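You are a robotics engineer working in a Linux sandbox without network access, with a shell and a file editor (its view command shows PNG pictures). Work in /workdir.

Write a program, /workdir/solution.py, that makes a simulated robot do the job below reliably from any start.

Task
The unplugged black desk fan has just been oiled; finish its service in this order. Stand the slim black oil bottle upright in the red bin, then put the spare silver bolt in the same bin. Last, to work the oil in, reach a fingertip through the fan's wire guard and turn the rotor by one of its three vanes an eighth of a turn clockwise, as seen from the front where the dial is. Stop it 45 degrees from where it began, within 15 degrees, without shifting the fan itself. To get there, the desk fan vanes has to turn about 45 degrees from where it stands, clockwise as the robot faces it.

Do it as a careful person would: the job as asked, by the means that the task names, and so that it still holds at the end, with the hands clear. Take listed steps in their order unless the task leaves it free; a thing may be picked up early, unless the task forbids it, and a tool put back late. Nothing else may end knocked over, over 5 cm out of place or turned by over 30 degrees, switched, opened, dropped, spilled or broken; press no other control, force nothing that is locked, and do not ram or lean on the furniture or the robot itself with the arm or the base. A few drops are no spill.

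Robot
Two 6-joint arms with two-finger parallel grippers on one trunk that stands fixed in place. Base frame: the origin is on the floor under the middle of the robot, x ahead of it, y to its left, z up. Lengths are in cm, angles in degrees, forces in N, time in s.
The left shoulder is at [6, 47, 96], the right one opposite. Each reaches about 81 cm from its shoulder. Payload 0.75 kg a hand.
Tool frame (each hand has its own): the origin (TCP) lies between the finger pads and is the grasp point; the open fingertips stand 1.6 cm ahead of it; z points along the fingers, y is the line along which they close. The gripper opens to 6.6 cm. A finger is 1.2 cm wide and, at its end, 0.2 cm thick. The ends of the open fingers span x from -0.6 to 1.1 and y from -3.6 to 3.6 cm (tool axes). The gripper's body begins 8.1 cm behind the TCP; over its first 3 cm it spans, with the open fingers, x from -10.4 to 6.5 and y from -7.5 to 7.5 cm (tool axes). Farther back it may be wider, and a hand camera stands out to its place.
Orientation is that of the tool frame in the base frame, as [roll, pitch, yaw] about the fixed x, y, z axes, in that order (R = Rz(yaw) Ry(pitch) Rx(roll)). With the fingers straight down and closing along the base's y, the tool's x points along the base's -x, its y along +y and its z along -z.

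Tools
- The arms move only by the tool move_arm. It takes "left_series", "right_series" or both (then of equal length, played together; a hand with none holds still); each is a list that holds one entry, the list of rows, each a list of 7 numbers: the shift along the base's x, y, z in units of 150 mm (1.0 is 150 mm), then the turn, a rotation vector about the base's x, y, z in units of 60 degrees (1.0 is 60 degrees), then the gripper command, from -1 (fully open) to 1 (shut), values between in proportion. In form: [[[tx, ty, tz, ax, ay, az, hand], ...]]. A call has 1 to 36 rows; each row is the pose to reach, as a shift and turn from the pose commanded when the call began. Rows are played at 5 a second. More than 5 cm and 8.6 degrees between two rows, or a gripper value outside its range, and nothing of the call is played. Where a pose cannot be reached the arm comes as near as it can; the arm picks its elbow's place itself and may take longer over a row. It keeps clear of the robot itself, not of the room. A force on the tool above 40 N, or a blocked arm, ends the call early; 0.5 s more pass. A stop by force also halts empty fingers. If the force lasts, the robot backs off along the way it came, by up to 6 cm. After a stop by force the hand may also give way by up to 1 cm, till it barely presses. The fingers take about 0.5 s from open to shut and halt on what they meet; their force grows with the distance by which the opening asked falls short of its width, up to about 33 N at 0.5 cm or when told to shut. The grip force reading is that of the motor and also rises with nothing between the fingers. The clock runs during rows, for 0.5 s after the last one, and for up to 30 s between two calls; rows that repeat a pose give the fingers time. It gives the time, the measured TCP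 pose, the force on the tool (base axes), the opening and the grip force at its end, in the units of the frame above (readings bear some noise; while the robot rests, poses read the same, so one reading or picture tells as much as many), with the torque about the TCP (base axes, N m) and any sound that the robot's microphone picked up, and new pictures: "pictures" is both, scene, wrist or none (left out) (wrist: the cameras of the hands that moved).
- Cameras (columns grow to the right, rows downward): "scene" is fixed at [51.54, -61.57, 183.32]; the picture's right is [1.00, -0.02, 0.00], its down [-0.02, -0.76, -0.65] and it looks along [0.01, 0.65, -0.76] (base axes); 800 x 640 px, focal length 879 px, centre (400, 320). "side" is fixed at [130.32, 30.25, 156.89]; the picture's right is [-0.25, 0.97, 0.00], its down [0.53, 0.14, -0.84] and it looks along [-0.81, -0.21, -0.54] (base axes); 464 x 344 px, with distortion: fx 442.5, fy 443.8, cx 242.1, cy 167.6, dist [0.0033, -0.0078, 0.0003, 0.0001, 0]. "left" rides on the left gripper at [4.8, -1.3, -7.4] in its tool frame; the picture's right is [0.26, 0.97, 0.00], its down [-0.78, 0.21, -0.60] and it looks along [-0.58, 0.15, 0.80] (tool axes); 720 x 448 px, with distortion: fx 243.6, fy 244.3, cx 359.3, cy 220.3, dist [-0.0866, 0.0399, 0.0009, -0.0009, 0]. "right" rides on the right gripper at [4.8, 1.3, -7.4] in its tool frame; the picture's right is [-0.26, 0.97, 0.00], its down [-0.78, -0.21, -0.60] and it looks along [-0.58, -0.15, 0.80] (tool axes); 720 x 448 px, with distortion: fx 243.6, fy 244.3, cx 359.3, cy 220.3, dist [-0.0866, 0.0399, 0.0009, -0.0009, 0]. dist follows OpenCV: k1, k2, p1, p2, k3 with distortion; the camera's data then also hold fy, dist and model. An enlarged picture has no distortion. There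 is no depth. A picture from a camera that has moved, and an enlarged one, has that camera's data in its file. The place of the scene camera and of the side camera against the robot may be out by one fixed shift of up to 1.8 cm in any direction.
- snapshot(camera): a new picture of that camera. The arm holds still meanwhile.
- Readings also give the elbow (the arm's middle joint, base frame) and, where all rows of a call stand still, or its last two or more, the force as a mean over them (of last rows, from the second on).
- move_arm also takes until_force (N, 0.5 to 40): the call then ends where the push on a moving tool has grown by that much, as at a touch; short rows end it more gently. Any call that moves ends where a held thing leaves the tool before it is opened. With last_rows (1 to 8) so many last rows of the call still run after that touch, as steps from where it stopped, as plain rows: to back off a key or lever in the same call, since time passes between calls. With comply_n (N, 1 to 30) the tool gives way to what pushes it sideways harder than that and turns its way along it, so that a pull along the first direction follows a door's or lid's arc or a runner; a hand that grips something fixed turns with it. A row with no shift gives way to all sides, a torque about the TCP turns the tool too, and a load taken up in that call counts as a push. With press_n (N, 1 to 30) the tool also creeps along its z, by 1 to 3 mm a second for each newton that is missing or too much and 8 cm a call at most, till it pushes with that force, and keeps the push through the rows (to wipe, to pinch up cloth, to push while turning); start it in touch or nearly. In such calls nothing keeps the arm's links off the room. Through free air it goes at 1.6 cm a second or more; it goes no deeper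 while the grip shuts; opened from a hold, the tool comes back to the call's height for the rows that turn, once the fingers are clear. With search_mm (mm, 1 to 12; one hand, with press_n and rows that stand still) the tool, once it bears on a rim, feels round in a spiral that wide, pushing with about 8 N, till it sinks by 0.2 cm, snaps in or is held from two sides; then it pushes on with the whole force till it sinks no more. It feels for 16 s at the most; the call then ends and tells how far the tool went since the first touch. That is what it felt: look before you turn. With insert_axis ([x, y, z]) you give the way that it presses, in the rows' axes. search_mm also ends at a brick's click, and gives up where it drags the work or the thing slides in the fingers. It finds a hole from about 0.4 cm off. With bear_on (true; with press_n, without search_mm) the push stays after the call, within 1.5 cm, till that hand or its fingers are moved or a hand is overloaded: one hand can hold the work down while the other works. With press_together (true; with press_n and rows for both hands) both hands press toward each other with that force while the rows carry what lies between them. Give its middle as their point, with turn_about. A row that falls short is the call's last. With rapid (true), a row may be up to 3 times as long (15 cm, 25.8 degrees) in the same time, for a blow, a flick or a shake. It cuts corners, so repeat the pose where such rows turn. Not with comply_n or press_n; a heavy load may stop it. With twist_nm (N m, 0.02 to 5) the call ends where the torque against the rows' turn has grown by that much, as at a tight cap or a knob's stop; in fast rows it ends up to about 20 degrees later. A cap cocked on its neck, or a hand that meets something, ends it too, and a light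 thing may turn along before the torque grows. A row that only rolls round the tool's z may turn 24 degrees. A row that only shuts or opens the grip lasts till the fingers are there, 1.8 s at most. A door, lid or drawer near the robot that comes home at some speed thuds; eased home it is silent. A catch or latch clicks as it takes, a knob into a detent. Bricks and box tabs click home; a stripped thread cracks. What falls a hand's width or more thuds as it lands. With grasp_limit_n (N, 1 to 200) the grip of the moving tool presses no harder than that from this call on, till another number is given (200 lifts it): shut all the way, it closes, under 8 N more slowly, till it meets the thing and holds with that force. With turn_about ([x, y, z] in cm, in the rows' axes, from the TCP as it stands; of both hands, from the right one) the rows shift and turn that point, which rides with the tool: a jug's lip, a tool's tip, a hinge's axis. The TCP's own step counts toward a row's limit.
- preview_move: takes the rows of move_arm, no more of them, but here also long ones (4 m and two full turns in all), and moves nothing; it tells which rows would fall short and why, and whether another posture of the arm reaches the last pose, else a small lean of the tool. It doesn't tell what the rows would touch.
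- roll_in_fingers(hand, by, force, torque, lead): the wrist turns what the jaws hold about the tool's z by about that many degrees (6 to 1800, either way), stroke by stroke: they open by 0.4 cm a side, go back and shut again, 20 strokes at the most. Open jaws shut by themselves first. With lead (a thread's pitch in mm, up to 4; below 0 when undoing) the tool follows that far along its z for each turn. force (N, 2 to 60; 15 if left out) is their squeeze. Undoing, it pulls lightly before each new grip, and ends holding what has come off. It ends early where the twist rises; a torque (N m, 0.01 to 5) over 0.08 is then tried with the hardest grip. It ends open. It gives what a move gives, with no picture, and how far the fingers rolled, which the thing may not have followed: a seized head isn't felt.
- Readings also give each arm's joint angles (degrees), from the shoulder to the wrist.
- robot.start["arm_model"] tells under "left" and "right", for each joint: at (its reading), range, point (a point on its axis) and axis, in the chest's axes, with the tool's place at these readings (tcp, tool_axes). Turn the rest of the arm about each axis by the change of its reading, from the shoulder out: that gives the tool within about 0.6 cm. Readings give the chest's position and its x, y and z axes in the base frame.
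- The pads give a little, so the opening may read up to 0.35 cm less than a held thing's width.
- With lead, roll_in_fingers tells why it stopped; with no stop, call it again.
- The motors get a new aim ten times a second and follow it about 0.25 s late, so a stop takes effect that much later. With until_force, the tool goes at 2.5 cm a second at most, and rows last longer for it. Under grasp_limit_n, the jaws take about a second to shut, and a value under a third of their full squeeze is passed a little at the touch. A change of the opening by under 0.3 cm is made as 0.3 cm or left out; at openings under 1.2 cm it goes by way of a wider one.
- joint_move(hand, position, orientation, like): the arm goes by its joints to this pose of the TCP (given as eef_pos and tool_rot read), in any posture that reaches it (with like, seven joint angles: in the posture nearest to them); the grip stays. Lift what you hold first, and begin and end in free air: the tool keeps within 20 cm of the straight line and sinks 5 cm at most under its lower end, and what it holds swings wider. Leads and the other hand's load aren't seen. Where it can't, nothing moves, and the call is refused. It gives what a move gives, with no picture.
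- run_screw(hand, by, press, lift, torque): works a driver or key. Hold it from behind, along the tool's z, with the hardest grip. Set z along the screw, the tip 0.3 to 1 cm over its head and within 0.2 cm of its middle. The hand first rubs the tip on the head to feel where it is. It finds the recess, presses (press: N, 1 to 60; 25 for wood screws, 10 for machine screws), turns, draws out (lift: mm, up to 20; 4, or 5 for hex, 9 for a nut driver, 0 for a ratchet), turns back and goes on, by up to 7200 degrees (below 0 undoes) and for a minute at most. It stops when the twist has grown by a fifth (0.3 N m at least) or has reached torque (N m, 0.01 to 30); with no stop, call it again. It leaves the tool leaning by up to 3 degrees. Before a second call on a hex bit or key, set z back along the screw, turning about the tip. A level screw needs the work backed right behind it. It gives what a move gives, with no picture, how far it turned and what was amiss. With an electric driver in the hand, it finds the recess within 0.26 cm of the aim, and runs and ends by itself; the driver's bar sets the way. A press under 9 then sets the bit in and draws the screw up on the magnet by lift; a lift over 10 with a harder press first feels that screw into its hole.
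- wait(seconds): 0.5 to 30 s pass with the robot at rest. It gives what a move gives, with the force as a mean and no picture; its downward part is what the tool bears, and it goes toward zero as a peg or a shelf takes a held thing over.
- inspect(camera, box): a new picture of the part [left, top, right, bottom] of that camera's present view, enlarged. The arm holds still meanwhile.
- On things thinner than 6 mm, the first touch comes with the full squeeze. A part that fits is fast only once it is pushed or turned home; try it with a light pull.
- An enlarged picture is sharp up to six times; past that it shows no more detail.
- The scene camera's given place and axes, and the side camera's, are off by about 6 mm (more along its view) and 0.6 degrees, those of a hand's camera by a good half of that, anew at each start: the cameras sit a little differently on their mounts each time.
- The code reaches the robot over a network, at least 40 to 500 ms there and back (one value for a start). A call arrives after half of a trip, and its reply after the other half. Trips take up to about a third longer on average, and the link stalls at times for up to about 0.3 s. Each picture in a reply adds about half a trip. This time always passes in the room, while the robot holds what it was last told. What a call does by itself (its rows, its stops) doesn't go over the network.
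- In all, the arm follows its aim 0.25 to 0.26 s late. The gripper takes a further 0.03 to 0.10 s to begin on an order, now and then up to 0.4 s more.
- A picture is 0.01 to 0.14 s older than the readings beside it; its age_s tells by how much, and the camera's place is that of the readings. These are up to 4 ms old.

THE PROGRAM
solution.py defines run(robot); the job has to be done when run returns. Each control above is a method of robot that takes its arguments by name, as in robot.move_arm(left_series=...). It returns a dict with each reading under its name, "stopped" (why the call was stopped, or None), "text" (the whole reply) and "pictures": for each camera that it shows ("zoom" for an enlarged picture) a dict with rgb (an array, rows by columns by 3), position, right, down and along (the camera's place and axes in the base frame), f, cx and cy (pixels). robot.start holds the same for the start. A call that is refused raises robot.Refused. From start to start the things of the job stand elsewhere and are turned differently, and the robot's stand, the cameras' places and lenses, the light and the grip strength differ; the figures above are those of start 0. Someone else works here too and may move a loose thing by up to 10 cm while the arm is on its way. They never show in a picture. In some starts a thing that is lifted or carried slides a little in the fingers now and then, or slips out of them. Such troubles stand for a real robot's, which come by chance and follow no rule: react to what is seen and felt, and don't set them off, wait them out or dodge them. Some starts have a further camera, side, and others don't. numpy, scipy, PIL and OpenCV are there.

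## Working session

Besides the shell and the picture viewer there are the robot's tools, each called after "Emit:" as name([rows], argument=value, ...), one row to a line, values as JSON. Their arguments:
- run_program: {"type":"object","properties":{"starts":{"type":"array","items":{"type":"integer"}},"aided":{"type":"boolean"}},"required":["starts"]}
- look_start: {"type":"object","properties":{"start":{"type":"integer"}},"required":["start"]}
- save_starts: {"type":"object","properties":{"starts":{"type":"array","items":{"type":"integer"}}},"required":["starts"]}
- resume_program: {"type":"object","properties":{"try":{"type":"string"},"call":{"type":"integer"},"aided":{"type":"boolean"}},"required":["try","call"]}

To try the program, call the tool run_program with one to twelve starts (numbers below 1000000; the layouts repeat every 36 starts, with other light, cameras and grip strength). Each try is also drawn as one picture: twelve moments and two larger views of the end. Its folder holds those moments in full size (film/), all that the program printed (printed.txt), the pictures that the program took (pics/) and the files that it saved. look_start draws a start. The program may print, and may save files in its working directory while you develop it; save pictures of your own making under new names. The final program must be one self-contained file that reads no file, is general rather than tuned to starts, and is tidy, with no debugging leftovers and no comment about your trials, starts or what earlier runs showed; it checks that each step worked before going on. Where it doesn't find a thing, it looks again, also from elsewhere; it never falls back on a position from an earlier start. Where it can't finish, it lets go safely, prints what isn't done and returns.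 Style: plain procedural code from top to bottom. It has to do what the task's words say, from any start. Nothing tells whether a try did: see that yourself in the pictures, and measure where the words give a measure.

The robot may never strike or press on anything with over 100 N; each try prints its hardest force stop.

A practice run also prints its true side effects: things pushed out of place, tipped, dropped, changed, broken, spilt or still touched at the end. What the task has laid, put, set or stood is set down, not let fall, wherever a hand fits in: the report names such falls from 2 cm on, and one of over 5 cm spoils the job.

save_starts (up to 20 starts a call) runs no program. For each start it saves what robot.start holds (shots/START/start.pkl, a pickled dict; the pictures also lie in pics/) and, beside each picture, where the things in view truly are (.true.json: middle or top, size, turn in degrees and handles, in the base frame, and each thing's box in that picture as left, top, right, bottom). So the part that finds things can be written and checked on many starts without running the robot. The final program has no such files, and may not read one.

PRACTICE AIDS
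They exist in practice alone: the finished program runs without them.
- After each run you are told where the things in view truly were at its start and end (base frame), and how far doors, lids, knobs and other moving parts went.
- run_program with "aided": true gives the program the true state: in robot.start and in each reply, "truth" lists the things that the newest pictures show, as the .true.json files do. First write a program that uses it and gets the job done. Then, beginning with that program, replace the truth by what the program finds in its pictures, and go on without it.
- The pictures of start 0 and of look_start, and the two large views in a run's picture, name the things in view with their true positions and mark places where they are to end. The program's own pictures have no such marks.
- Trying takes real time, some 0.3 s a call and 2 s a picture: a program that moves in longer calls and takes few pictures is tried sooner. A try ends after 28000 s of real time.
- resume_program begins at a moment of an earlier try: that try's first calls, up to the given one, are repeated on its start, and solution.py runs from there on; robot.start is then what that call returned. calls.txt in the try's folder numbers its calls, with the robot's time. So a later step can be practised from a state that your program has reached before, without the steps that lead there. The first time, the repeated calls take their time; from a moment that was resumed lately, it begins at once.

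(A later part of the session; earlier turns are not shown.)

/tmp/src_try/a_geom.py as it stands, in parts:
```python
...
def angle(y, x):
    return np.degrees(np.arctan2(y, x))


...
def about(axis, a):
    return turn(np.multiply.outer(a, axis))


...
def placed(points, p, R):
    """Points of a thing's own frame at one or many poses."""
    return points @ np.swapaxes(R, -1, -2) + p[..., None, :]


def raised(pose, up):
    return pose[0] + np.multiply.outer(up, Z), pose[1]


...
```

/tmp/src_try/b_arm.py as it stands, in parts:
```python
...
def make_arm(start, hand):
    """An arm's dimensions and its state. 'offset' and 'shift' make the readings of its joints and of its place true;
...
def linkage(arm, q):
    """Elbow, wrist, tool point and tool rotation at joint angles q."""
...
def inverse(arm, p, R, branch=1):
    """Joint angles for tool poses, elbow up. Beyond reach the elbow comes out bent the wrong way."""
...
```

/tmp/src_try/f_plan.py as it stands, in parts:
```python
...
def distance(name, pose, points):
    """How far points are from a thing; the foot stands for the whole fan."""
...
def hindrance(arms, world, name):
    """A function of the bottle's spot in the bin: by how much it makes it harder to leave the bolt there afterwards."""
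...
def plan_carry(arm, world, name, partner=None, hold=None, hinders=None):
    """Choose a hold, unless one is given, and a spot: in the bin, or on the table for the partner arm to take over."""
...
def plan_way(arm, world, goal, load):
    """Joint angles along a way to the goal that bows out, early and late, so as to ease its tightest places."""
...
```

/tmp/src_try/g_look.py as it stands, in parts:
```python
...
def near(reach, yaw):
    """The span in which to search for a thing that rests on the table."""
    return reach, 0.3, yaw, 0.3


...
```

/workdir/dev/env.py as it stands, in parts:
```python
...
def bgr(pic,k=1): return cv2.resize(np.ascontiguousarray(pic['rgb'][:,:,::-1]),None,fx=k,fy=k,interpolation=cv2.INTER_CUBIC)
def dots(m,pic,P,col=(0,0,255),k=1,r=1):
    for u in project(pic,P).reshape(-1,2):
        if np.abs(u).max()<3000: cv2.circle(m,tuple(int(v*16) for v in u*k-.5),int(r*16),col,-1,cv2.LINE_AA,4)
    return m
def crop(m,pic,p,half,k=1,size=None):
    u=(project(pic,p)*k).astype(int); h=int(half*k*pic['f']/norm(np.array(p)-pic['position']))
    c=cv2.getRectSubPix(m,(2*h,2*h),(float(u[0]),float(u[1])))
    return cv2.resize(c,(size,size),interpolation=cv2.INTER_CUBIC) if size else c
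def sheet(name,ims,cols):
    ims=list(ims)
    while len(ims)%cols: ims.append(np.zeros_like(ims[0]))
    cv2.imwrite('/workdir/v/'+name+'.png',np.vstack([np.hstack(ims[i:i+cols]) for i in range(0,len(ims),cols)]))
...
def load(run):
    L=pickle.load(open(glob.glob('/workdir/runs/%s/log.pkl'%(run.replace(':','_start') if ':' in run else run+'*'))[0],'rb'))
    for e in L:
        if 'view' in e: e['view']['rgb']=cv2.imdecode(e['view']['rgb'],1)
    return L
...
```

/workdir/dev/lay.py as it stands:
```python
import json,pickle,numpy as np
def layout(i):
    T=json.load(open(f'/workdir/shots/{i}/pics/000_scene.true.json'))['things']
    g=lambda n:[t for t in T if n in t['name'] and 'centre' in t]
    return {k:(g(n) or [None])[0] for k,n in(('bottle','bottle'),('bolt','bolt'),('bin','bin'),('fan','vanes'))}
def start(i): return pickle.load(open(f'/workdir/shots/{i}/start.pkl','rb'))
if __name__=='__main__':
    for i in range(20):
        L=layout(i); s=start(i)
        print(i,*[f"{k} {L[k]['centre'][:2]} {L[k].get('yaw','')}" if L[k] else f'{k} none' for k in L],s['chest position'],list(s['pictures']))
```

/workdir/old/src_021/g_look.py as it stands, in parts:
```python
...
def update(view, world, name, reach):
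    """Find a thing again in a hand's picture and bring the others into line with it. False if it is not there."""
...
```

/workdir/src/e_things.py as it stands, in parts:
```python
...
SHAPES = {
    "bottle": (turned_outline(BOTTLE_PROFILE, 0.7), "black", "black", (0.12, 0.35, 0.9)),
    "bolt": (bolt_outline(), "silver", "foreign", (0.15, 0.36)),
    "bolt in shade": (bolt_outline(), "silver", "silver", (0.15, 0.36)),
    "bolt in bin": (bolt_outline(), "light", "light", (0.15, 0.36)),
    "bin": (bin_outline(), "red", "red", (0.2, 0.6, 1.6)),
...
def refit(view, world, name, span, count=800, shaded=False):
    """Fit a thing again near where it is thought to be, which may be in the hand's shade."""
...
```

```bash
cd /workdir; for f in 036_start8 039_start2129 032_start21 031_start21 029_start123 029_start158 027_start269 027_start406; do echo "== $f"; grep -B4 -A3 "left the tool" runs/$f/trace.txt | cut -c1-170; done; cat dev/x30.py | head -60
```

```text
== 036_start8
[30 176s]  plan bottle left direct 1.33 grip [  0.7  51.   33.5 -58.3] rest [61.9  0.9 91.5] gap 0.0 fall 0.0 slope 61
[32 212s]  still bottle True [53.2 -5.2 91.5] d[ 2.5 -0.4  0. ] moved [1.8 0.1 0. ] 0.37
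[34 216s]  still bottle True [51.6 -5.3 91.5] d[ 0.9 -0.5  0. ] moved [-1.6 -0.1  0. ] 0.32
[38 222s] PICK bottle right   (array([3.5, 0. , 1.7]), 'ax -155') w 3.11
[39 223s] STOP stopped in row 1 (right hand): the held thing left the tool; the commanded pose is now the measured one time_s: 223.0 left_eef_pos: [37.52, 19.39, 116.19] 
[39 223s] LADEN lifted (array([3.5, 0. , 1.7]), array([-0.9, -0. , -0.4])) 1.65 {'name': 'sealed contact oil bottle', 'centre': [51.2, -4.6, 91.6], 'size': [3.5, 3.5, 13.
[41 226s] LADEN tilted (array([3.5, 0. , 1.7]), array([-0.9, -0. , -0.4])) 1.65 {'name': 'sealed contact oil bottle', 'centre': [51.6, -4.8, 91.6], 'size': [3.5, 3.5, 13.
[43 230s] LADEN tilted (array([3.5, 0. , 1.7]), array([-0.9, -0. , -0.4])) 1.65 {'name': 'sealed contact oil bottle', 'centre': [49.3, -5.3, 93.3], 'size': [3.5, 3.5, 13.
== 039_start2129
[142 440s]  touch 0.58 off [ 0.  -0.2  0.6] tips z 85.47 [5.3, -6.5, 0.9] w 3.39
[144 443s]  pinch [-0.2 -0.  -0. ] tips z 85.47 roll 0.05 w 1.5
[146 447s] PICK bolt left   (array([0.5, 0. , 1.5]), 'ax 138') w 0.83
[146 447s]  plan bolt left direct 0.65 grip [  -1.2  -12.7  -42.2 -134.3] rest [55.6  4.3 85.8] gap 0.0 fall 0.6 slope 32
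[147 454s] STOP stopped in row 6 (left hand): the held thing left the tool; the commanded pose is now the measured one time_s: 454.0 left_eef_pos: [51.62, -3.12, 96.47] l
[148 456s] PUT bolt None w 0.0
[154 469s]  find bin [58.2  6.3 85. ] d[0.3 0.7 0. ] yaw 72  0.60 0.55 0.65 0.58
[154 469s]  find foot [ 73.2 -24.4  85. ] d[0.3 0.6 0. ]   0.11 0.16 0.17 0.12
== 032_start21
[112 392s]  touch 0.08 off [0.  0.  0.1] tips z 85.13 [4.8, 2.6, 5.0] w 3.46
[114 395s]  pinch [ 0.  -0.1 -0. ] tips z 85.14 roll -0.00 w 1.58
[116 399s] PICK bolt right >  (array([ 0.7, -0. ,  1. ]), 'ax -172') w 0.83
[116 399s]  plan bolt right relay 0.78 grip [  0.5  -2.6 -23.6 140.1] rest [53.2  3.  85.8] gap 0.0 fall 0.3 slope 37
[117 409s] STOP stopped in row 8 (right hand): the held thing left the tool; the commanded pose is now the measured one time_s: 408.8 left_eef_pos: [37.81, 19.62, 116.92]
[118 411s] PUT bolt None w 0.0
[124 425s]  find bin [67.5  7.2 85. ] d[0.3 0.1 0. ] yaw 92  0.49 0.43 0.37 0.56
[124 425s]  find foot [ 72.9 -19.9  85. ] d[-0.   0.1  0. ]   0.11 0.18 0.11 0.18
== 031_start21
[130 380s]  touch 0.2 off [-0.   0.1  0.2] tips z 85.14 [1.2, 2.3, 1.3] w 3.42
[132 382s]  pinch [ 0.1 -0.1 -0. ] tips z 85.14 roll 0.02 w 1.6
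[134 386s] PICK bolt (array([-0. , -0. ,  1.3]), 'ax -27') w 0.83
[134 386s]  plan bolt right relay 0.80 [   0.6   65.6   19.4 -166.5   53.1    3.6    0.    39.6   -6.9   80.2]
[135 391s] STOP stopped in row 8 (right hand): the held thing left the tool; the commanded pose is now the measured one time_s: 391.4 left_eef_pos: [37.78, 19.4, 116.81] 
[136 393s] PUT bolt None w 0.0
[142 403s]  find bin [67.4  7.3 85. ] d[0.2 0.2 0. ] yaw 93  0.49 0.37 0.39 0.57
[142 403s]  find foot [ 72.7 -19.9  85. ] d[-0.2  0.1  0. ]   0.10 0.19 0.11 0.18
--
[234 676s]  touch 0.79 off [0.1 0.1 0.8] tips z 85.58 [-7.4, 5.3, -1.7] w 3.39
[236 678s]  pinch [ 0.1  0.1 -0.1] tips z 85.58 roll 0.15 w 1.5
[238 682s] PICK bolt (array([0.4, 0. , 1.8]), 'ax -149') w 0.85
[238 682s]  plan bolt left direct 2.52 [  0.4  43.  -29.2 -38.1   0.6   2.4   0.1  43.5  -1.    4.2]
[239 685s] STOP stopped in row 1 (left hand): the held thing left the tool; the commanded pose is now the measured one time_s: 684.9 left_eef_pos: [54.25, 7.15, 89.7] lef
[240 687s] PUT bolt None w 0.0
[246 700s]  find bin [67.4  7.3 85. ] d[0.2 0.2 0. ] yaw 93  0.49 0.45 0.40 0.57
[246 700s]  find foot [ 72.6 -19.9  85. ] d[-0.3  0.1  0. ]   0.10 0.19 0.11 0.18
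== 029_start123
[127 386s]  touch 0.28 off [ 0.1 -0.1  0.3] tips z 85.19 [8.4, 4.9, 4.0] w 3.43
[129 388s]  pinch [-0.  -0.1 -0.1] tips z 85.18 roll -0.07 w 1.57
[131 392s] PICK bolt (array([-0.3,  0. ,  1.2]), 'ax -11') w 0.84
[131 392s]  plan bolt right relay 0.78 [ -0.9  -4.2  -6.2  65.1  53.    2.8   0.   38.6   2.  -92.3]
[132 397s] STOP stopped in row 6 (right hand): the held thing left the tool; the commanded pose is now the measured one time_s: 397.2 left_eef_pos: [38.1, 19.56, 115.91] 
[133 399s] PUT bolt None w 0.0
[139 410s]  find bin [63.1 14.9 85. ] d[0.  0.2 0. ] yaw -177  0.65 0.43 0.51 0.50
[139 410s]  find foot [ 72.5 -15.   85. ] d[-0.4  0.   0. ]   0.13 0.20 0.14 0.13
== 029_start158
[164 401s]  still bolt True [53.   2.8 85.8] d[-0.   0.1  0. ] moved [0.2 0.2 0. ] 0.58
[166 404s]  still bolt True [53.   2.9 85.8] d[-0.   0.2  0. ] moved [0.  0.1 0. ] 0.58
[174 411s]  touch 1.17 off [0.1 0.1 1.3] tips z 85.46 [-8.0, -9.6, -4.7] w 3.39
[176 413s]  pinch [ 0.1  0.1 -0.7] tips z 85.35 roll -0.58 w 1.48
[178 416s] STOP stopped in row 6 (right hand): the held thing left the tool; the commanded pose is now the measured one time_s: 416.5 left_eef_pos: [37.46, 19.29, 116.88]
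[182 423s] PICK bolt None w 2.42
[188 432s]  find bin [65.9  8.7 85. ] d[-0.1 -0.3  0. ] yaw -88  0.35 0.32 0.69 0.59
[188 432s]  find foot [ 72.4 -20.2  85. ] d[-0.5 -0.2  0. ]   0.11 0.17 0.20 0.04
== 027_start269
[110 309s]  still bolt True [ 52.4 -28.4  85.8] d[ 0.3 -0.1 -0.1] moved [-0.2 -0.2  0. ] 0.42
[112 312s]  still bolt True [ 52.6 -28.4  85.8] d[ 0.5 -0.1 -0.1] moved [ 0.1 -0.   0. ] 0.12
[122 321s]  touch 0.02 off [0.1 0.  0. ] tips z 85.06 [4.1, 1.1, 1.4] w 3.4
[124 323s]  pinch [ 0.  -0.1  0. ] tips z 85.06 roll -0.00 w 1.53
[126 327s] STOP stopped in row 5 (right hand): the held thing left the tool; the commanded pose is now the measured one time_s: 326.6 left_eef_pos: [37.3, 19.01, 115.42] 
[130 333s] PICK bolt None w 2.39
[136 343s]  find bin [58.5 10.  85. ] d[ 0.7 -0.1  0. ] yaw 96  0.55 0.59 0.50 0.56
[136 343s]  find foot [ 73.4 -19.8  85. ] d[0.5 0.2 0. ]   0.11 0.19 0.21 0.21
== 027_start406
[150 405s]  still bolt True [53.3  3.2 85.8] d[ 0.4 -0.3  0. ] moved [-0.1  0.2  0. ] 0.40
[152 408s]  still bolt True [53.4  3.1 85.8] d[ 0.5 -0.4  0. ] moved [ 0.1 -0.2  0. ] 0.47
[161 418s]  touch 0.27 off [ 0.1 -0.   0.3] tips z 85.12 [-8.4, 7.7, -1.5] w 3.38
[163 420s]  pinch [-0.1 -0.3 -0. ] tips z 85.12 roll 0.04 w 1.52
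[165 425s] STOP stopped in row 6 (left hand): the held thing left the tool; the commanded pose is now the measured one time_s: 424.6 left_eef_pos: [52.61, 4.29, 89.31] le
[169 431s] PICK bolt None w 2.39
[175 441s]  find bin [66.6 12.4 85. ] d[ 0.9 -0.7  0. ] yaw 100  0.50 0.45 0.36 0.20
[175 441s]  find foot [ 72.7 -21.   85. ] d[-0.2 -1.   0. ]   0.12 0.17 0.17 0.16


def laden(robot, arm, load, tag):
    _keep(tag, take_picture(robot, arm), hand=arm['hand'], hold=load['hold'], w=arm['width'])
    say('LADEN', tag, load['hold'], arm['width'], _tr('bottle'))

def _run(robot):
    arms = {hand: make_arm(robot.start, hand) for hand in ("left", "right")}
    shifts = {camera: np.zeros(3) for camera in ("scene", "side") if camera in robot.start["pictures"]}
    world = {}
    get_ready(robot, arms, shifts, world)
    survey(robot, arms, shifts, world)
    RODS['bottle']['widths'] = (0.6, 3.9)
    rng = np.random.default_rng(int(abs(world['bottle'][0][1]) * 1000))
    for along in (rng.choice([3.0, 3.6, 5.6]), None):
        plan = choose_plan(arms, world, 'bottle', [])
        arm = plan['arm']
        if along: plan['grip'] = np.r_[along, plan['grip'][1:]]
        load = pick_up(robot, plan, world, 'bottle', False)
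        if load is None:
            survey(robot, arms, shifts, world); continue
        laden(robot, arm, load, 'lifted')
        pose = arm['pose']
        if along:
            for t in (-18, 12):
                move(robot, arm, (pose[0] + 2 * Z, pose[1] @ about(Y, t)), step=1); laden(robot, arm, load, 'tilted')
            move(robot, arm, pose, step=1)
            touch_down(robot, arm, raised(pose, -3), -3); let_go(robot, arm, 'bottle')
            survey(robot, arms, shifts, world)
        else:
            _w = globals()['still_held']
            def sh(robot, arm, load):
                laden(robot, arm, load, 'over'); return arm['width'] > 0.5
            globals()['still_held'] = sh
            _lg = globals()['let_go']
            def lg(robot, arm, name):
                laden(robot, arm, load, 'down'); _lg(robot, arm, name)
            globals()['let_go'] = lg
            put_down(robot, arms, shifts, plan, world, load)
```

```bash
cd /workdir/dev; cat env.py; cat > t40.py <<'E'
from env import *
import pickle
L = pickle.load(open('../runs/039_start2060/log.pkl','rb'))
e = [x for x in L if x['tag']=='hold'][-1]
st = pickle.load(open('../shots/0/start.pkl','rb'))
arms = {h: make_arm(st,h) for h in ('left','right')}
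for h,a in arms.items(): a.update(e['arms'][h]); a['opening']=0
world = dict(e['world']); world.pop('bottle')
arm = arms['right']; load = dict(name='bottle', hold=e['hold'])
plan = plan_carry(arm, world, 'bottle', None, load['hold'], hindrance(arms, world, 'bottle'))
over = raised(plan['spot'], 9.5)
way = plan_way(arm, world, inverse(arm,*over), load)
for k,q in enumerate(way):
    p,R = linkage(arm,q)[2:]
    m, ax = p+R@load['hold'][0], R@load['hold'][1]
    print(k+1, (m-6.5*ax).round(1), 'tilt %.0f'%np.degrees(np.arccos(ax[2])), 'bin %.1f'%(distance('bin',world['bin'],m+np.c_[[-5.2,-2,0]]*ax).min()-1.75), q.round(0))
E
python3 t40.py; ls ../runs/039_start2037/pics | head
```

```text
"""dev environment: loads src/*.py into one namespace"""
import glob,pickle,json,sys,time
sys.path.insert(0,'/workdir/dev')
for _f in sorted(glob.glob(__import__('os').environ.get('SRC','/workdir/src')+'/[a-z]_*.py')): exec(compile(open(_f).read(),_f,'exec'))
import lay
np.set_printoptions(precision=2,suppress=True,linewidth=200)
def bgr(pic,k=1): return cv2.resize(np.ascontiguousarray(pic['rgb'][:,:,::-1]),None,fx=k,fy=k,interpolation=cv2.INTER_CUBIC)
def dots(m,pic,P,col=(0,0,255),k=1,r=1):
    for u in project(pic,P).reshape(-1,2):
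        if np.abs(u).max()<3000: cv2.circle(m,tuple(int(v*16) for v in u*k-.5),int(r*16),col,-1,cv2.LINE_AA,4)
    return m
def crop(m,pic,p,half,k=1,size=None):
    u=(project(pic,p)*k).astype(int); h=int(half*k*pic['f']/norm(np.array(p)-pic['position']))
    c=cv2.getRectSubPix(m,(2*h,2*h),(float(u[0]),float(u[1])))
    return cv2.resize(c,(size,size),interpolation=cv2.INTER_CUBIC) if size else c
def sheet(name,ims,cols):
    ims=list(ims)
    while len(ims)%cols: ims.append(np.zeros_like(ims[0]))
    cv2.imwrite('/workdir/v/'+name+'.png',np.vstack([np.hstack(ims[i:i+cols]) for i in range(0,len(ims),cols)]))
def label(m,s): cv2.putText(m,str(s),(4,14),0,0.45,(0,255,255),1,cv2.LINE_AA); return m
def load(run):
    L=pickle.load(open(glob.glob('/workdir/runs/%s/log.pkl'%(run.replace(':','_start') if ':' in run else run+'*'))[0],'rb'))
    for e in L:
        if 'view' in e: e['view']['rgb']=cv2.imdecode(e['view']['rgb'],1)
    return L
def tr(truth,name):
    c=[t for t in truth or [] if {'foot':'vanes','bin':'rework bin'}.get(name,name) in t['name'] and 'centre' in t]
    return c[0] if c else None
1 [52.8 -8.5 89.3] tilt 2 bin 3.9 [ 49.  31.  76. -49.  45.  70.]
2 [ 53.6 -10.8  90.7] tilt 3 bin 5.5 [ 47.  29.  76. -47.  47.  66.]
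3 [ 54.1 -12.5  91.8] tilt 4 bin 7.1 [ 46.  28.  76. -46.  48.  63.]
4 [ 54.4 -13.5  92.5] tilt 5 bin 8.2 [ 45.  27.  76. -44.  49.  60.]
5 [ 54.5 -14.1  93.1] tilt 6 bin 8.9 [ 44.  27.  75. -42.  49.  57.]
6 [ 54.5 -14.3  93.5] tilt 6 bin 9.2 [ 43.  26.  75. -40.  49.  54.]
7 [ 54.4 -14.2  93.8] tilt 7 bin 9.2 [ 43.  26.  74. -38.  49.  51.]
8 [ 54.3 -13.8  94.1] tilt 7 bin 9.0 [ 43.  26.  74. -36.  49.  48.]
9 [ 54.  -13.2  94.3] tilt 7 bin 8.7 [ 43.  26.  73. -34.  48.  45.]
10 [ 53.7 -12.6  94.6] tilt 7 bin 8.3 [ 43.  25.  73. -31.  47.  42.]
11 [ 53.4 -11.8  94.8] tilt 7 bin 7.9 [ 43.  25.  73. -29.  47.  39.]
12 [ 53.  -11.1  95.1] tilt 7 bin 7.6 [ 43.  25.  72. -27.  46.  36.]
13 [ 52.7 -10.3  95.4] tilt 7 bin 7.4 [ 44.  25.  72. -25.  45.  33.]
14 [52.4 -9.5 95.7] tilt 6 bin 7.3 [ 44.  25.  72. -22.  44.  30.]
15 [52.1 -8.8 96.1] tilt 6 bin 7.2 [ 44.  24.  71. -20.  44.  27.]
16 [52.  -8.1 96.4] tilt 6 bin 7.2 [ 44.  25.  71. -18.  43.  24.]
17 [52.  -7.4 96.8] tilt 5 bin 7.2 [ 44.  25.  70. -16.  43.  21.]
18 [52.2 -6.6 97.1] tilt 4 bin 7.1 [ 44.  25.  69. -14.  42.  18.]
19 [52.6 -5.9 97.3] tilt 4 bin 7.0 [ 44.  27.  67. -11.  42.  16.]
20 [53.3 -5.1 97.4] tilt 3 bin 6.7 [43. 28. 64. -9. 42. 13.]
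21 [54.2 -4.2 97.3] tilt 2 bin 6.2 [43. 31. 61. -7. 42. 10.]
22 [55.5 -3.3 96.9] tilt 2 bin 5.6 [42. 34. 56. -5. 42.  7.]
23 [57.  -2.2 96.1] tilt 1 bin 4.8 [42. 38. 50. -3. 43.  4.]
24 [58.9 -1.1 94.8] tilt 0 bin 4.0 [41. 44. 43. -1. 43.  1.]
000_left.json
000_left.png
000_right.json
000_right.png
000_scene.json
000_scene.png
000_side.json
000_side.png
003_left.json
003_left.png
```

```bash
cd /workdir/dev; cat > t41.py <<'E'
from env import *
L = load('039:2037')
d='../runs/039_start2037/pics/'
import json
def pic(n):
    j=json.load(open(d+n+'.json')); v={k:(np.array(x) if isinstance(x,list) else x) for k,x in j.items()}
    v['rgb']=cv2.imread(d+n+'.png')[:,:,::-1].copy(); return v
v=pic('000_scene'); print({k:x for k,x in v.items() if k!='rgb'})
truth=L[0]['truth']
b=(np.array([67.2,7.1,85.]),about(Z,93))
m=bgr(v,2); dots(m,v,placed(SHAPES['bin'][0][0],*b),(0,255,0),2,1.2)
w={'bin':(np.array([68.9,5.7,85.]),about(Z,94))}
fit,s=refit(v,w,'bin',near(4,12)); print(fit[0],s, angle(fit[1][1,0],fit[1][0,0]))
dots(m,v,placed(SHAPES['bin'][0][0],*fit),(255,255,0),2,1.2)
print(refit(v,{'bin':b},'bin',near(1.5,3)))
ims=[crop(m,v,b[0],22,2,500), crop(bgr(v,2),v,b[0],22,2,500)]
sheet('t41',ims,2)
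for e in L:
    if e['tag']=='survey' and 'name' in e['view']: print(e['call'], e['view']['name'], e['view']['position'])
E
python3 t41.py
```

```text
{'position': array([ 38.4 , -95.71, 198.15]), 'right': array([ 0.99, -0.15,  0.  ]), 'down': array([-0.1 , -0.68, -0.73]), 'along': array([ 0.11,  0.72, -0.69]), 'f': 879.2, 'cx': 400.0, 'cy': 320.0, 'age_s': 0.072}
[70.99  9.7  85.09] 0.0738890377759952 95.23737082338117
((array([65.91,  8.6 , 85.3 ]), array([[-0.1, -1. , -0. ],
       [ 1. , -0.1,  0. ],
       [-0. , -0. ,  1. ]])), np.float64(-0.07427051839920776))
30 scene [ 38.4  -95.71 198.15]
30 side [ 33.47  77.19 214.11]
68 scene [ 38.4  -95.71 198.15]
68 side [ 32.07  78.79 214.15]
122 scene [ 38.4  -95.71 198.15]
122 side [ 32.01  78.81 214.2 ]
```

View /workdir/v/t41.png

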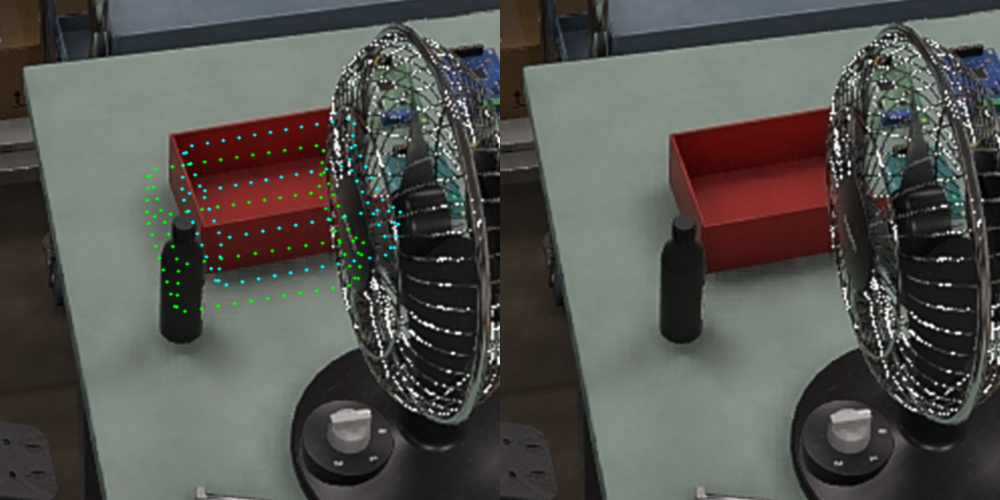

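```bash
cd /workdir; for s in 2015 2083 2106 2129 2152 2175; do echo "== $s"; grep -E "hold|PICK|PUT|STOP|SOUND|still .* False|touch" runs/039_start$s/trace.txt | cut -c1-125 | sed 's/array//; s/  */ /g'; done | head -150
```

```text
== 2015
[37 191s] hold first w 3.17 ax -146 turn -0.1 along 0.0->0.0 d 0.2 tilt 0 true 0 [52.4 -5.2 91.5] d[ 0.4 -0.5 0. ]
[39 195s] hold later w 3.17 ax -147 turn -0.6 along 0.0->-0.1 d 0.2 tilt 2 true 1 [52.5 -5.2 93.9] d[ 0.5 -0.5 0.2]
[39 195s] PICK bottle left (([ 0.5, 0. , -0. ]), 'ax -147') w 3.17
[43 211s] hold later w 3.15 ax -147 turn -0.8 along 0.0->-0.1 d 0.2 tilt 0 true 0 [ 69.3 19.1 101.9] d[ 0.6 -0.4 0.2]
[76 244s] touch 0.1 off [ 0.2 -0.1 0.1] tips z 90.67 [15.8, -10.7, -0.8] w 3.15
[79 249s] PUT bottle [69. 19. 91.9] w 5.15
[99 311s] touch 0.17 off [ 0.2 -0.2 0.2] tips z 85.10 [-4.8, -0.6, -0.6] w 3.4
[103 317s] PICK bolt right > (([ 1.6, -0. , 1.2]), 'ax 14') w 0.85
[121 346s] touch -0.47 off [ 0.2 0.1 -0.5] tips z 85.24 [-7.3, -6.5, -2.4] w 0.85
[124 352s] PUT bolt [53.3 3.6 85.8] w 2.45
[143 414s] touch 0.23 off [ 0.3 -0.2 0.3] tips z 85.15 [-7.1, 7.2, -1.1] w 3.35
[147 420s] PICK bolt left (([0.1, 0. , 1.2]), 'ax -30') w 0.85
[173 457s] touch 2.01 off [ 0.4 -0.4 2.4] tips z 88.16 [-20.0, 10.9, -3.2] w 0.85
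[176 463s] PUT bolt [63.8 15.9 88.9] w 2.45
== 2083
[32 185s] still bottle False [50.4 4.4 91.5] d[-0.4 1.7 0. ] moved [0. 0. 0.] 0.42
[32 185s] PICK bottle left None w 6.61
[45 242s] hold first w 3.25 ax -146 turn 0.7 along -0.3->-0.4 d 0.3 tilt 1 true 0 [51.2 2.3 91.5] d[ 0.3 -0.4 -0. ]
[47 245s] hold later w 3.25 ax -146 turn -0.7 along -0.4->-0.5 d 0.2 tilt 0 true 0 [51.3 2.3 93.7] d[ 0.4 -0.4 0.2]
[47 245s] PICK bottle right > (([ 0.1, 0. , -0.1]), 'ax -146') w 3.25
[51 262s] hold later w 3.25 ax -146 turn -0.5 along -0.4->-0.5 d 0.2 tilt 0 true 1 [53.8 2.5 95.7] d[ 0.4 -0.4 0.2]
[65 276s] touch -0.02 off [ 0.2 -0.1 -0. ] tips z 89.88 [-6.6, -11.0, 0.0] w 3.25
[68 281s] PUT bottle [53.9 2.4 91.5] w 5.18
[82 340s] hold first w 3.22 ax -144 turn 1.0 along 0.7->0.6 d 0.2 tilt 1 true 0 [53.9 2.5 91.5] d[ 0.2 -0.3 -0.1]
[84 343s] hold later w 3.22 ax -143 turn -2.2 along 0.6->0.3 d 0.3 tilt 1 true 0 [54. 2.5 94.3] d[ 0.3 -0.3 0.3]
[84 343s] PICK bottle left (([0.9, 0. , 0.4]), 'ax -143') w 3.22
[88 359s] hold later w 3.18 ax -143 turn -1.9 along 0.6->0.4 d 0.2 tilt 2 true 1 [ 63.1 5.7 101.4] d[ 0.2 -0.4 0.2]
[118 389s] touch 0.01 off [ 0.3 -0. 0.1] tips z 91.16 [-4.7, 4.7, -1.0] w 3.18
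[121 394s] PUT bottle [63.5 5.6 91.8] w 5.21
[141 457s] touch 0.33 off [ 0.2 -0.1 0.4] tips z 85.18 [3.1, -3.1, -1.0] w 3.39
[145 463s] PICK bolt left (([-0.1, -0. , 1.8]), 'ax 133') w 0.84
[176 502s] touch None off [ 0.3 -0.1 -0.2] tips z 85.99 [-8.5, 4.0, -1.2] w 0.84
[179 508s] PUT bolt [65.4 12.3 86.5] w 2.42
== 2106
[39 199s] hold first w 3.28 ax -143 turn 0.3 along 0.6->0.6 d 0.0 tilt 0 true 1 [51.4 -0.6 91.5] d[0.1 0.7 0. ]
[41 202s] hold later w 3.28 ax -143 turn -0.0 along 0.6->0.6 d 0.0 tilt 0 true 1 [51.4 -0.5 93.6] d[0.1 0.7 0. ]
[41 202s] PICK bottle left (([0.9, 0. , 0.5]), 'ax -143') w 3.28
[45 219s] hold later w 3.28 ax -143 turn 5.2 along 0.6->1.6 d 1.0 tilt 5 true 4 [ 64. 23.8 100.5] d[-0.2 1. -0.3]
[49 235s] hold later w 3.28 ax -138 turn 0.8 along 1.6->1.7 d 0.2 tilt 1 true 1 [ 64.2 23.1 101.3] d[-0.1 0.9 -0.2]
[81 261s] touch -0.14 off [ 0.3 0.1 -0.1] tips z 91.95 [4.5, -2.5, 0.3] w 3.28
[84 266s] PUT bottle [64.4 23.2 91.7] w 5.18
[105 325s] touch 0.02 off [0.1 0.2 0. ] tips z 84.95 [2.8, 3.2, 2.9] w 3.39
[109 330s] PICK bolt right > (([-0. , 0. , 1.1]), 'ax -34') w 0.84
[127 358s] touch -0.15 off [ 0.3 0.2 -0.2] tips z 85.20 [-5.9, -6.6, -1.9] w 0.84
[130 363s] PUT bolt [53.4 4. 86.1] w 2.44
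[149 423s] touch 0.41 off [-0. -0.1 0.5] tips z 85.29 [-3.0, 3.9, 0.0] w 3.42
[153 428s] PICK bolt left (([ 0.5, -0. , 1.3]), 'ax -152') w 0.84
[186 465s] touch None off [ 0.3 -0.1 -0.2] tips z 85.57 [-4.0, 1.8, -1.4] w 0.84
[189 470s] PUT bolt [58.2 24.9 86.1] w 2.44
== 2129
[39 201s] hold first w 3.10 ax -157 turn -0.9 along 0.5->0.6 d 0.6 tilt 1 true 1 [57.1 -8.4 91.5] d[0.4 0.5 0. ]
[41 204s] hold later w 3.10 ax -158 turn -0.4 along 0.6->0.5 d 0.1 tilt 2 true 1 [57.3 -8.2 94.2] d[ 0.4 0.6 -0. ]
[41 204s] PICK bottle right (([1., 0., 0.]), 'ax -158') w 3.1
[45 221s] hold later w 3.10 ax -158 turn -0.8 along 0.6->0.4 d 0.2 tilt 0 true 2 [ 62.6 1.8 101.8] d[0.5 0.6 0.1]
[76 256s] touch 0.03 off [0. 0.2 0.1] tips z 91.50 [3.9, 3.7, -1.5] w 3.04
[79 263s] PUT bottle [62.2 2.1 91.9] w 5.22
[99 330s] touch -0.09 off [-0.1 -0. -0.1] tips z 84.97 [12.8, 8.8, 3.1] w 3.42
[103 336s] PICK bolt right > (([ 0.9, -0. , 0.8]), 'ax 4') w 0.83
[121 368s] touch -0.09 off [ 0.1 0.2 -0.1] tips z 85.00 [13.1, 10.4, 1.3] w 0.83
[124 375s] PUT bolt [52.3 -6.7 85.9] w 2.43
[142 440s] touch 0.58 off [ 0. -0.2 0.6] tips z 85.47 [5.3, -6.5, 0.9] w 3.39
[146 447s] PICK bolt left (([0.5, 0. , 1.5]), 'ax 138') w 0.83
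[147 454s] STOP stopped in row 6 (left hand): the held thing left the tool; the commanded pose is now the measured one time_s
[148 456s] PUT bolt None w 0.0
[168 526s] touch 0.36 off [ 0.1 -0.2 0.4] tips z 84.99 [-2.4, 3.6, -2.8] w 3.36
[172 532s] PICK bolt left (([ 0.9, -0. , 1.9]), 'ax 36') w 0.83
[202 577s] touch None off [ 0.6 -0.1 0.4] tips z 86.20 [-20.8, 18.9, -1.7] w 0.83
[205 583s] PUT bolt [60.2 7.5 86.6] w 2.43
== 2152
[37 194s] hold first w 3.13 ax -158 turn 0.6 along 0.4->0.3 d 0.1 tilt 0 true 0 [56.1 -5.5 91.5] d[ 0.3 -0.4 0. ]
[39 197s] hold later w 3.13 ax -157 turn -2.7 along 0.3->-0.1 d 0.4 tilt 3 true 1 [56.3 -5.4 94.1] d[ 0.5 -0.4 0.5]
[39 197s] PICK bottle left (([0.6, 0. , 0.2]), 'ax -157') w 3.13
[43 216s] hold later w 3.13 ax -157 turn -3.0 along 0.3->-0.2 d 0.5 tilt 3 true 1 [ 63.9 14.4 101.8] d[ 0.6 -0.3 0.6]
[74 248s] touch 0.12 off [ 0.1 -0. 0.2] tips z 91.23 [7.1, -6.4, -3.0] w 3.13
[77 254s] PUT bottle [63.9 14.3 92. ] w 5.24
[96 317s] touch 0.17 off [0. 0. 0.2] tips z 85.14 [-4.4, -1.0, -0.9] w 3.42
[100 323s] PICK bolt right > (([0.7, 0. , 1. ]), 'ax -171') w 0.83
[118 352s] touch -0.27 off [ 0.2 0.2 -0.3] tips z 85.19 [-0.5, -0.7, -0.1] w 0.83
[121 359s] PUT bolt [53.4 3. 85.9] w 2.45
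[140 422s] touch 0.22 off [ 0.2 -0.1 0.3] tips z 85.18 [0.1, 0.5, -0.7] w 3.4
[144 428s] PICK bolt left (([0.1, 0. , 1.3]), 'ax -31') w 0.82
[176 471s] touch None off [ 0.2 -0.2 -0.1] tips z 85.90 [15.8, -6.9, 1.5] w 0.83
[179 477s] PUT bolt [62.2 21.4 86.5] w 2.43
== 2175
[37 195s] hold first w 3.25 ax -143 turn 1.8 along -0.3->-0.4 d 0.2 tilt 2 true 0 [57.8 -5.1 91.6] d[0.1 0.3 0.1]
[39 198s] hold later w 3.25 ax -141 turn -0.9 along -0.4->-0.1 d 0.3 tilt 1 true 0 [57.8 -5.2 93.6] d[ 0.2 0.2 -0.2]
[39 198s] PICK bottle right > (([-0.1, 0. , 0.1]), 'ax -141') w 3.25
[43 219s] hold later w 3.25 ax -141 turn -3.6 along -0.4->-0.6 d 0.3 tilt 4 true 2 [53.9 0.1 95.7] d[-0.1 0.3 0.2]
[57 234s] touch 0.13 off [0.2 0.1 0.2] tips z 89.99 [1.8, 1.4, -1.2] w 3.25
[60 240s] PUT bottle [54.3 0.3 91.7] w 5.15
[74 299s] hold first w 3.25 ax -146 turn -0.5 along 0.6->0.6 d 0.0 tilt 1 true 0 [54.2 0.1 91.5] d[-0.1 0.3 -0. ]
[76 303s] hold later w 3.25 ax -147 turn -0.3 along 0.6->0.6 d 0.0 tilt 2 true 1 [54.2 0.1 93.9] d[-0.1 0.2 0. ]
[76 303s] PICK bottle left (([0.9, 0. , 0.5]), 'ax -147') w 3.25
[80 318s] hold later w 3.25 ax -147 turn -0.1 along 0.6->0.7 d 0.0 tilt 1 true 1 [ 66.2 9.7 101.5] d[-0.1 0.3 -0. ]
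[111 353s] touch -0.01 off [ 0.3 -0. 0.1] tips z 91.34 [-9.2, 8.2, -0.5] w 3.25
[114 358s] PUT bottle [66.5 9.6 91.9] w 5.24
[133 422s] touch 0.32 off [0.1 0.2 0.4] tips z 85.23 [11.0, 7.1, 0.5] w 3.36
[137 428s] PICK bolt right > (([-0. , 0. , 1.1]), 'ax -11') w 0.84
[155 459s] touch -0.28 off [ 0.2 0.2 -0.3] tips z 85.28 [9.0, 8.7, -0.3] w 0.84
[158 465s] PUT bolt [53.2 2.8 85.9] w 2.44
[178 530s] touch 0.07 off [-0. -0.1 0.1] tips z 85.01 [-12.6, 11.4, -3.0] w 3.39
[182 536s] PICK bolt left (([-0.2, 0. , 1.2]), 'ax 150') w 0.84
[213 581s] touch None off [ 0.4 -0.2 0.1] tips z 85.72 [-18.0, 10.3, -3.0] w 0.84
[216 587s] PUT bolt [64.5 16.3 86.6] w 2.44
```

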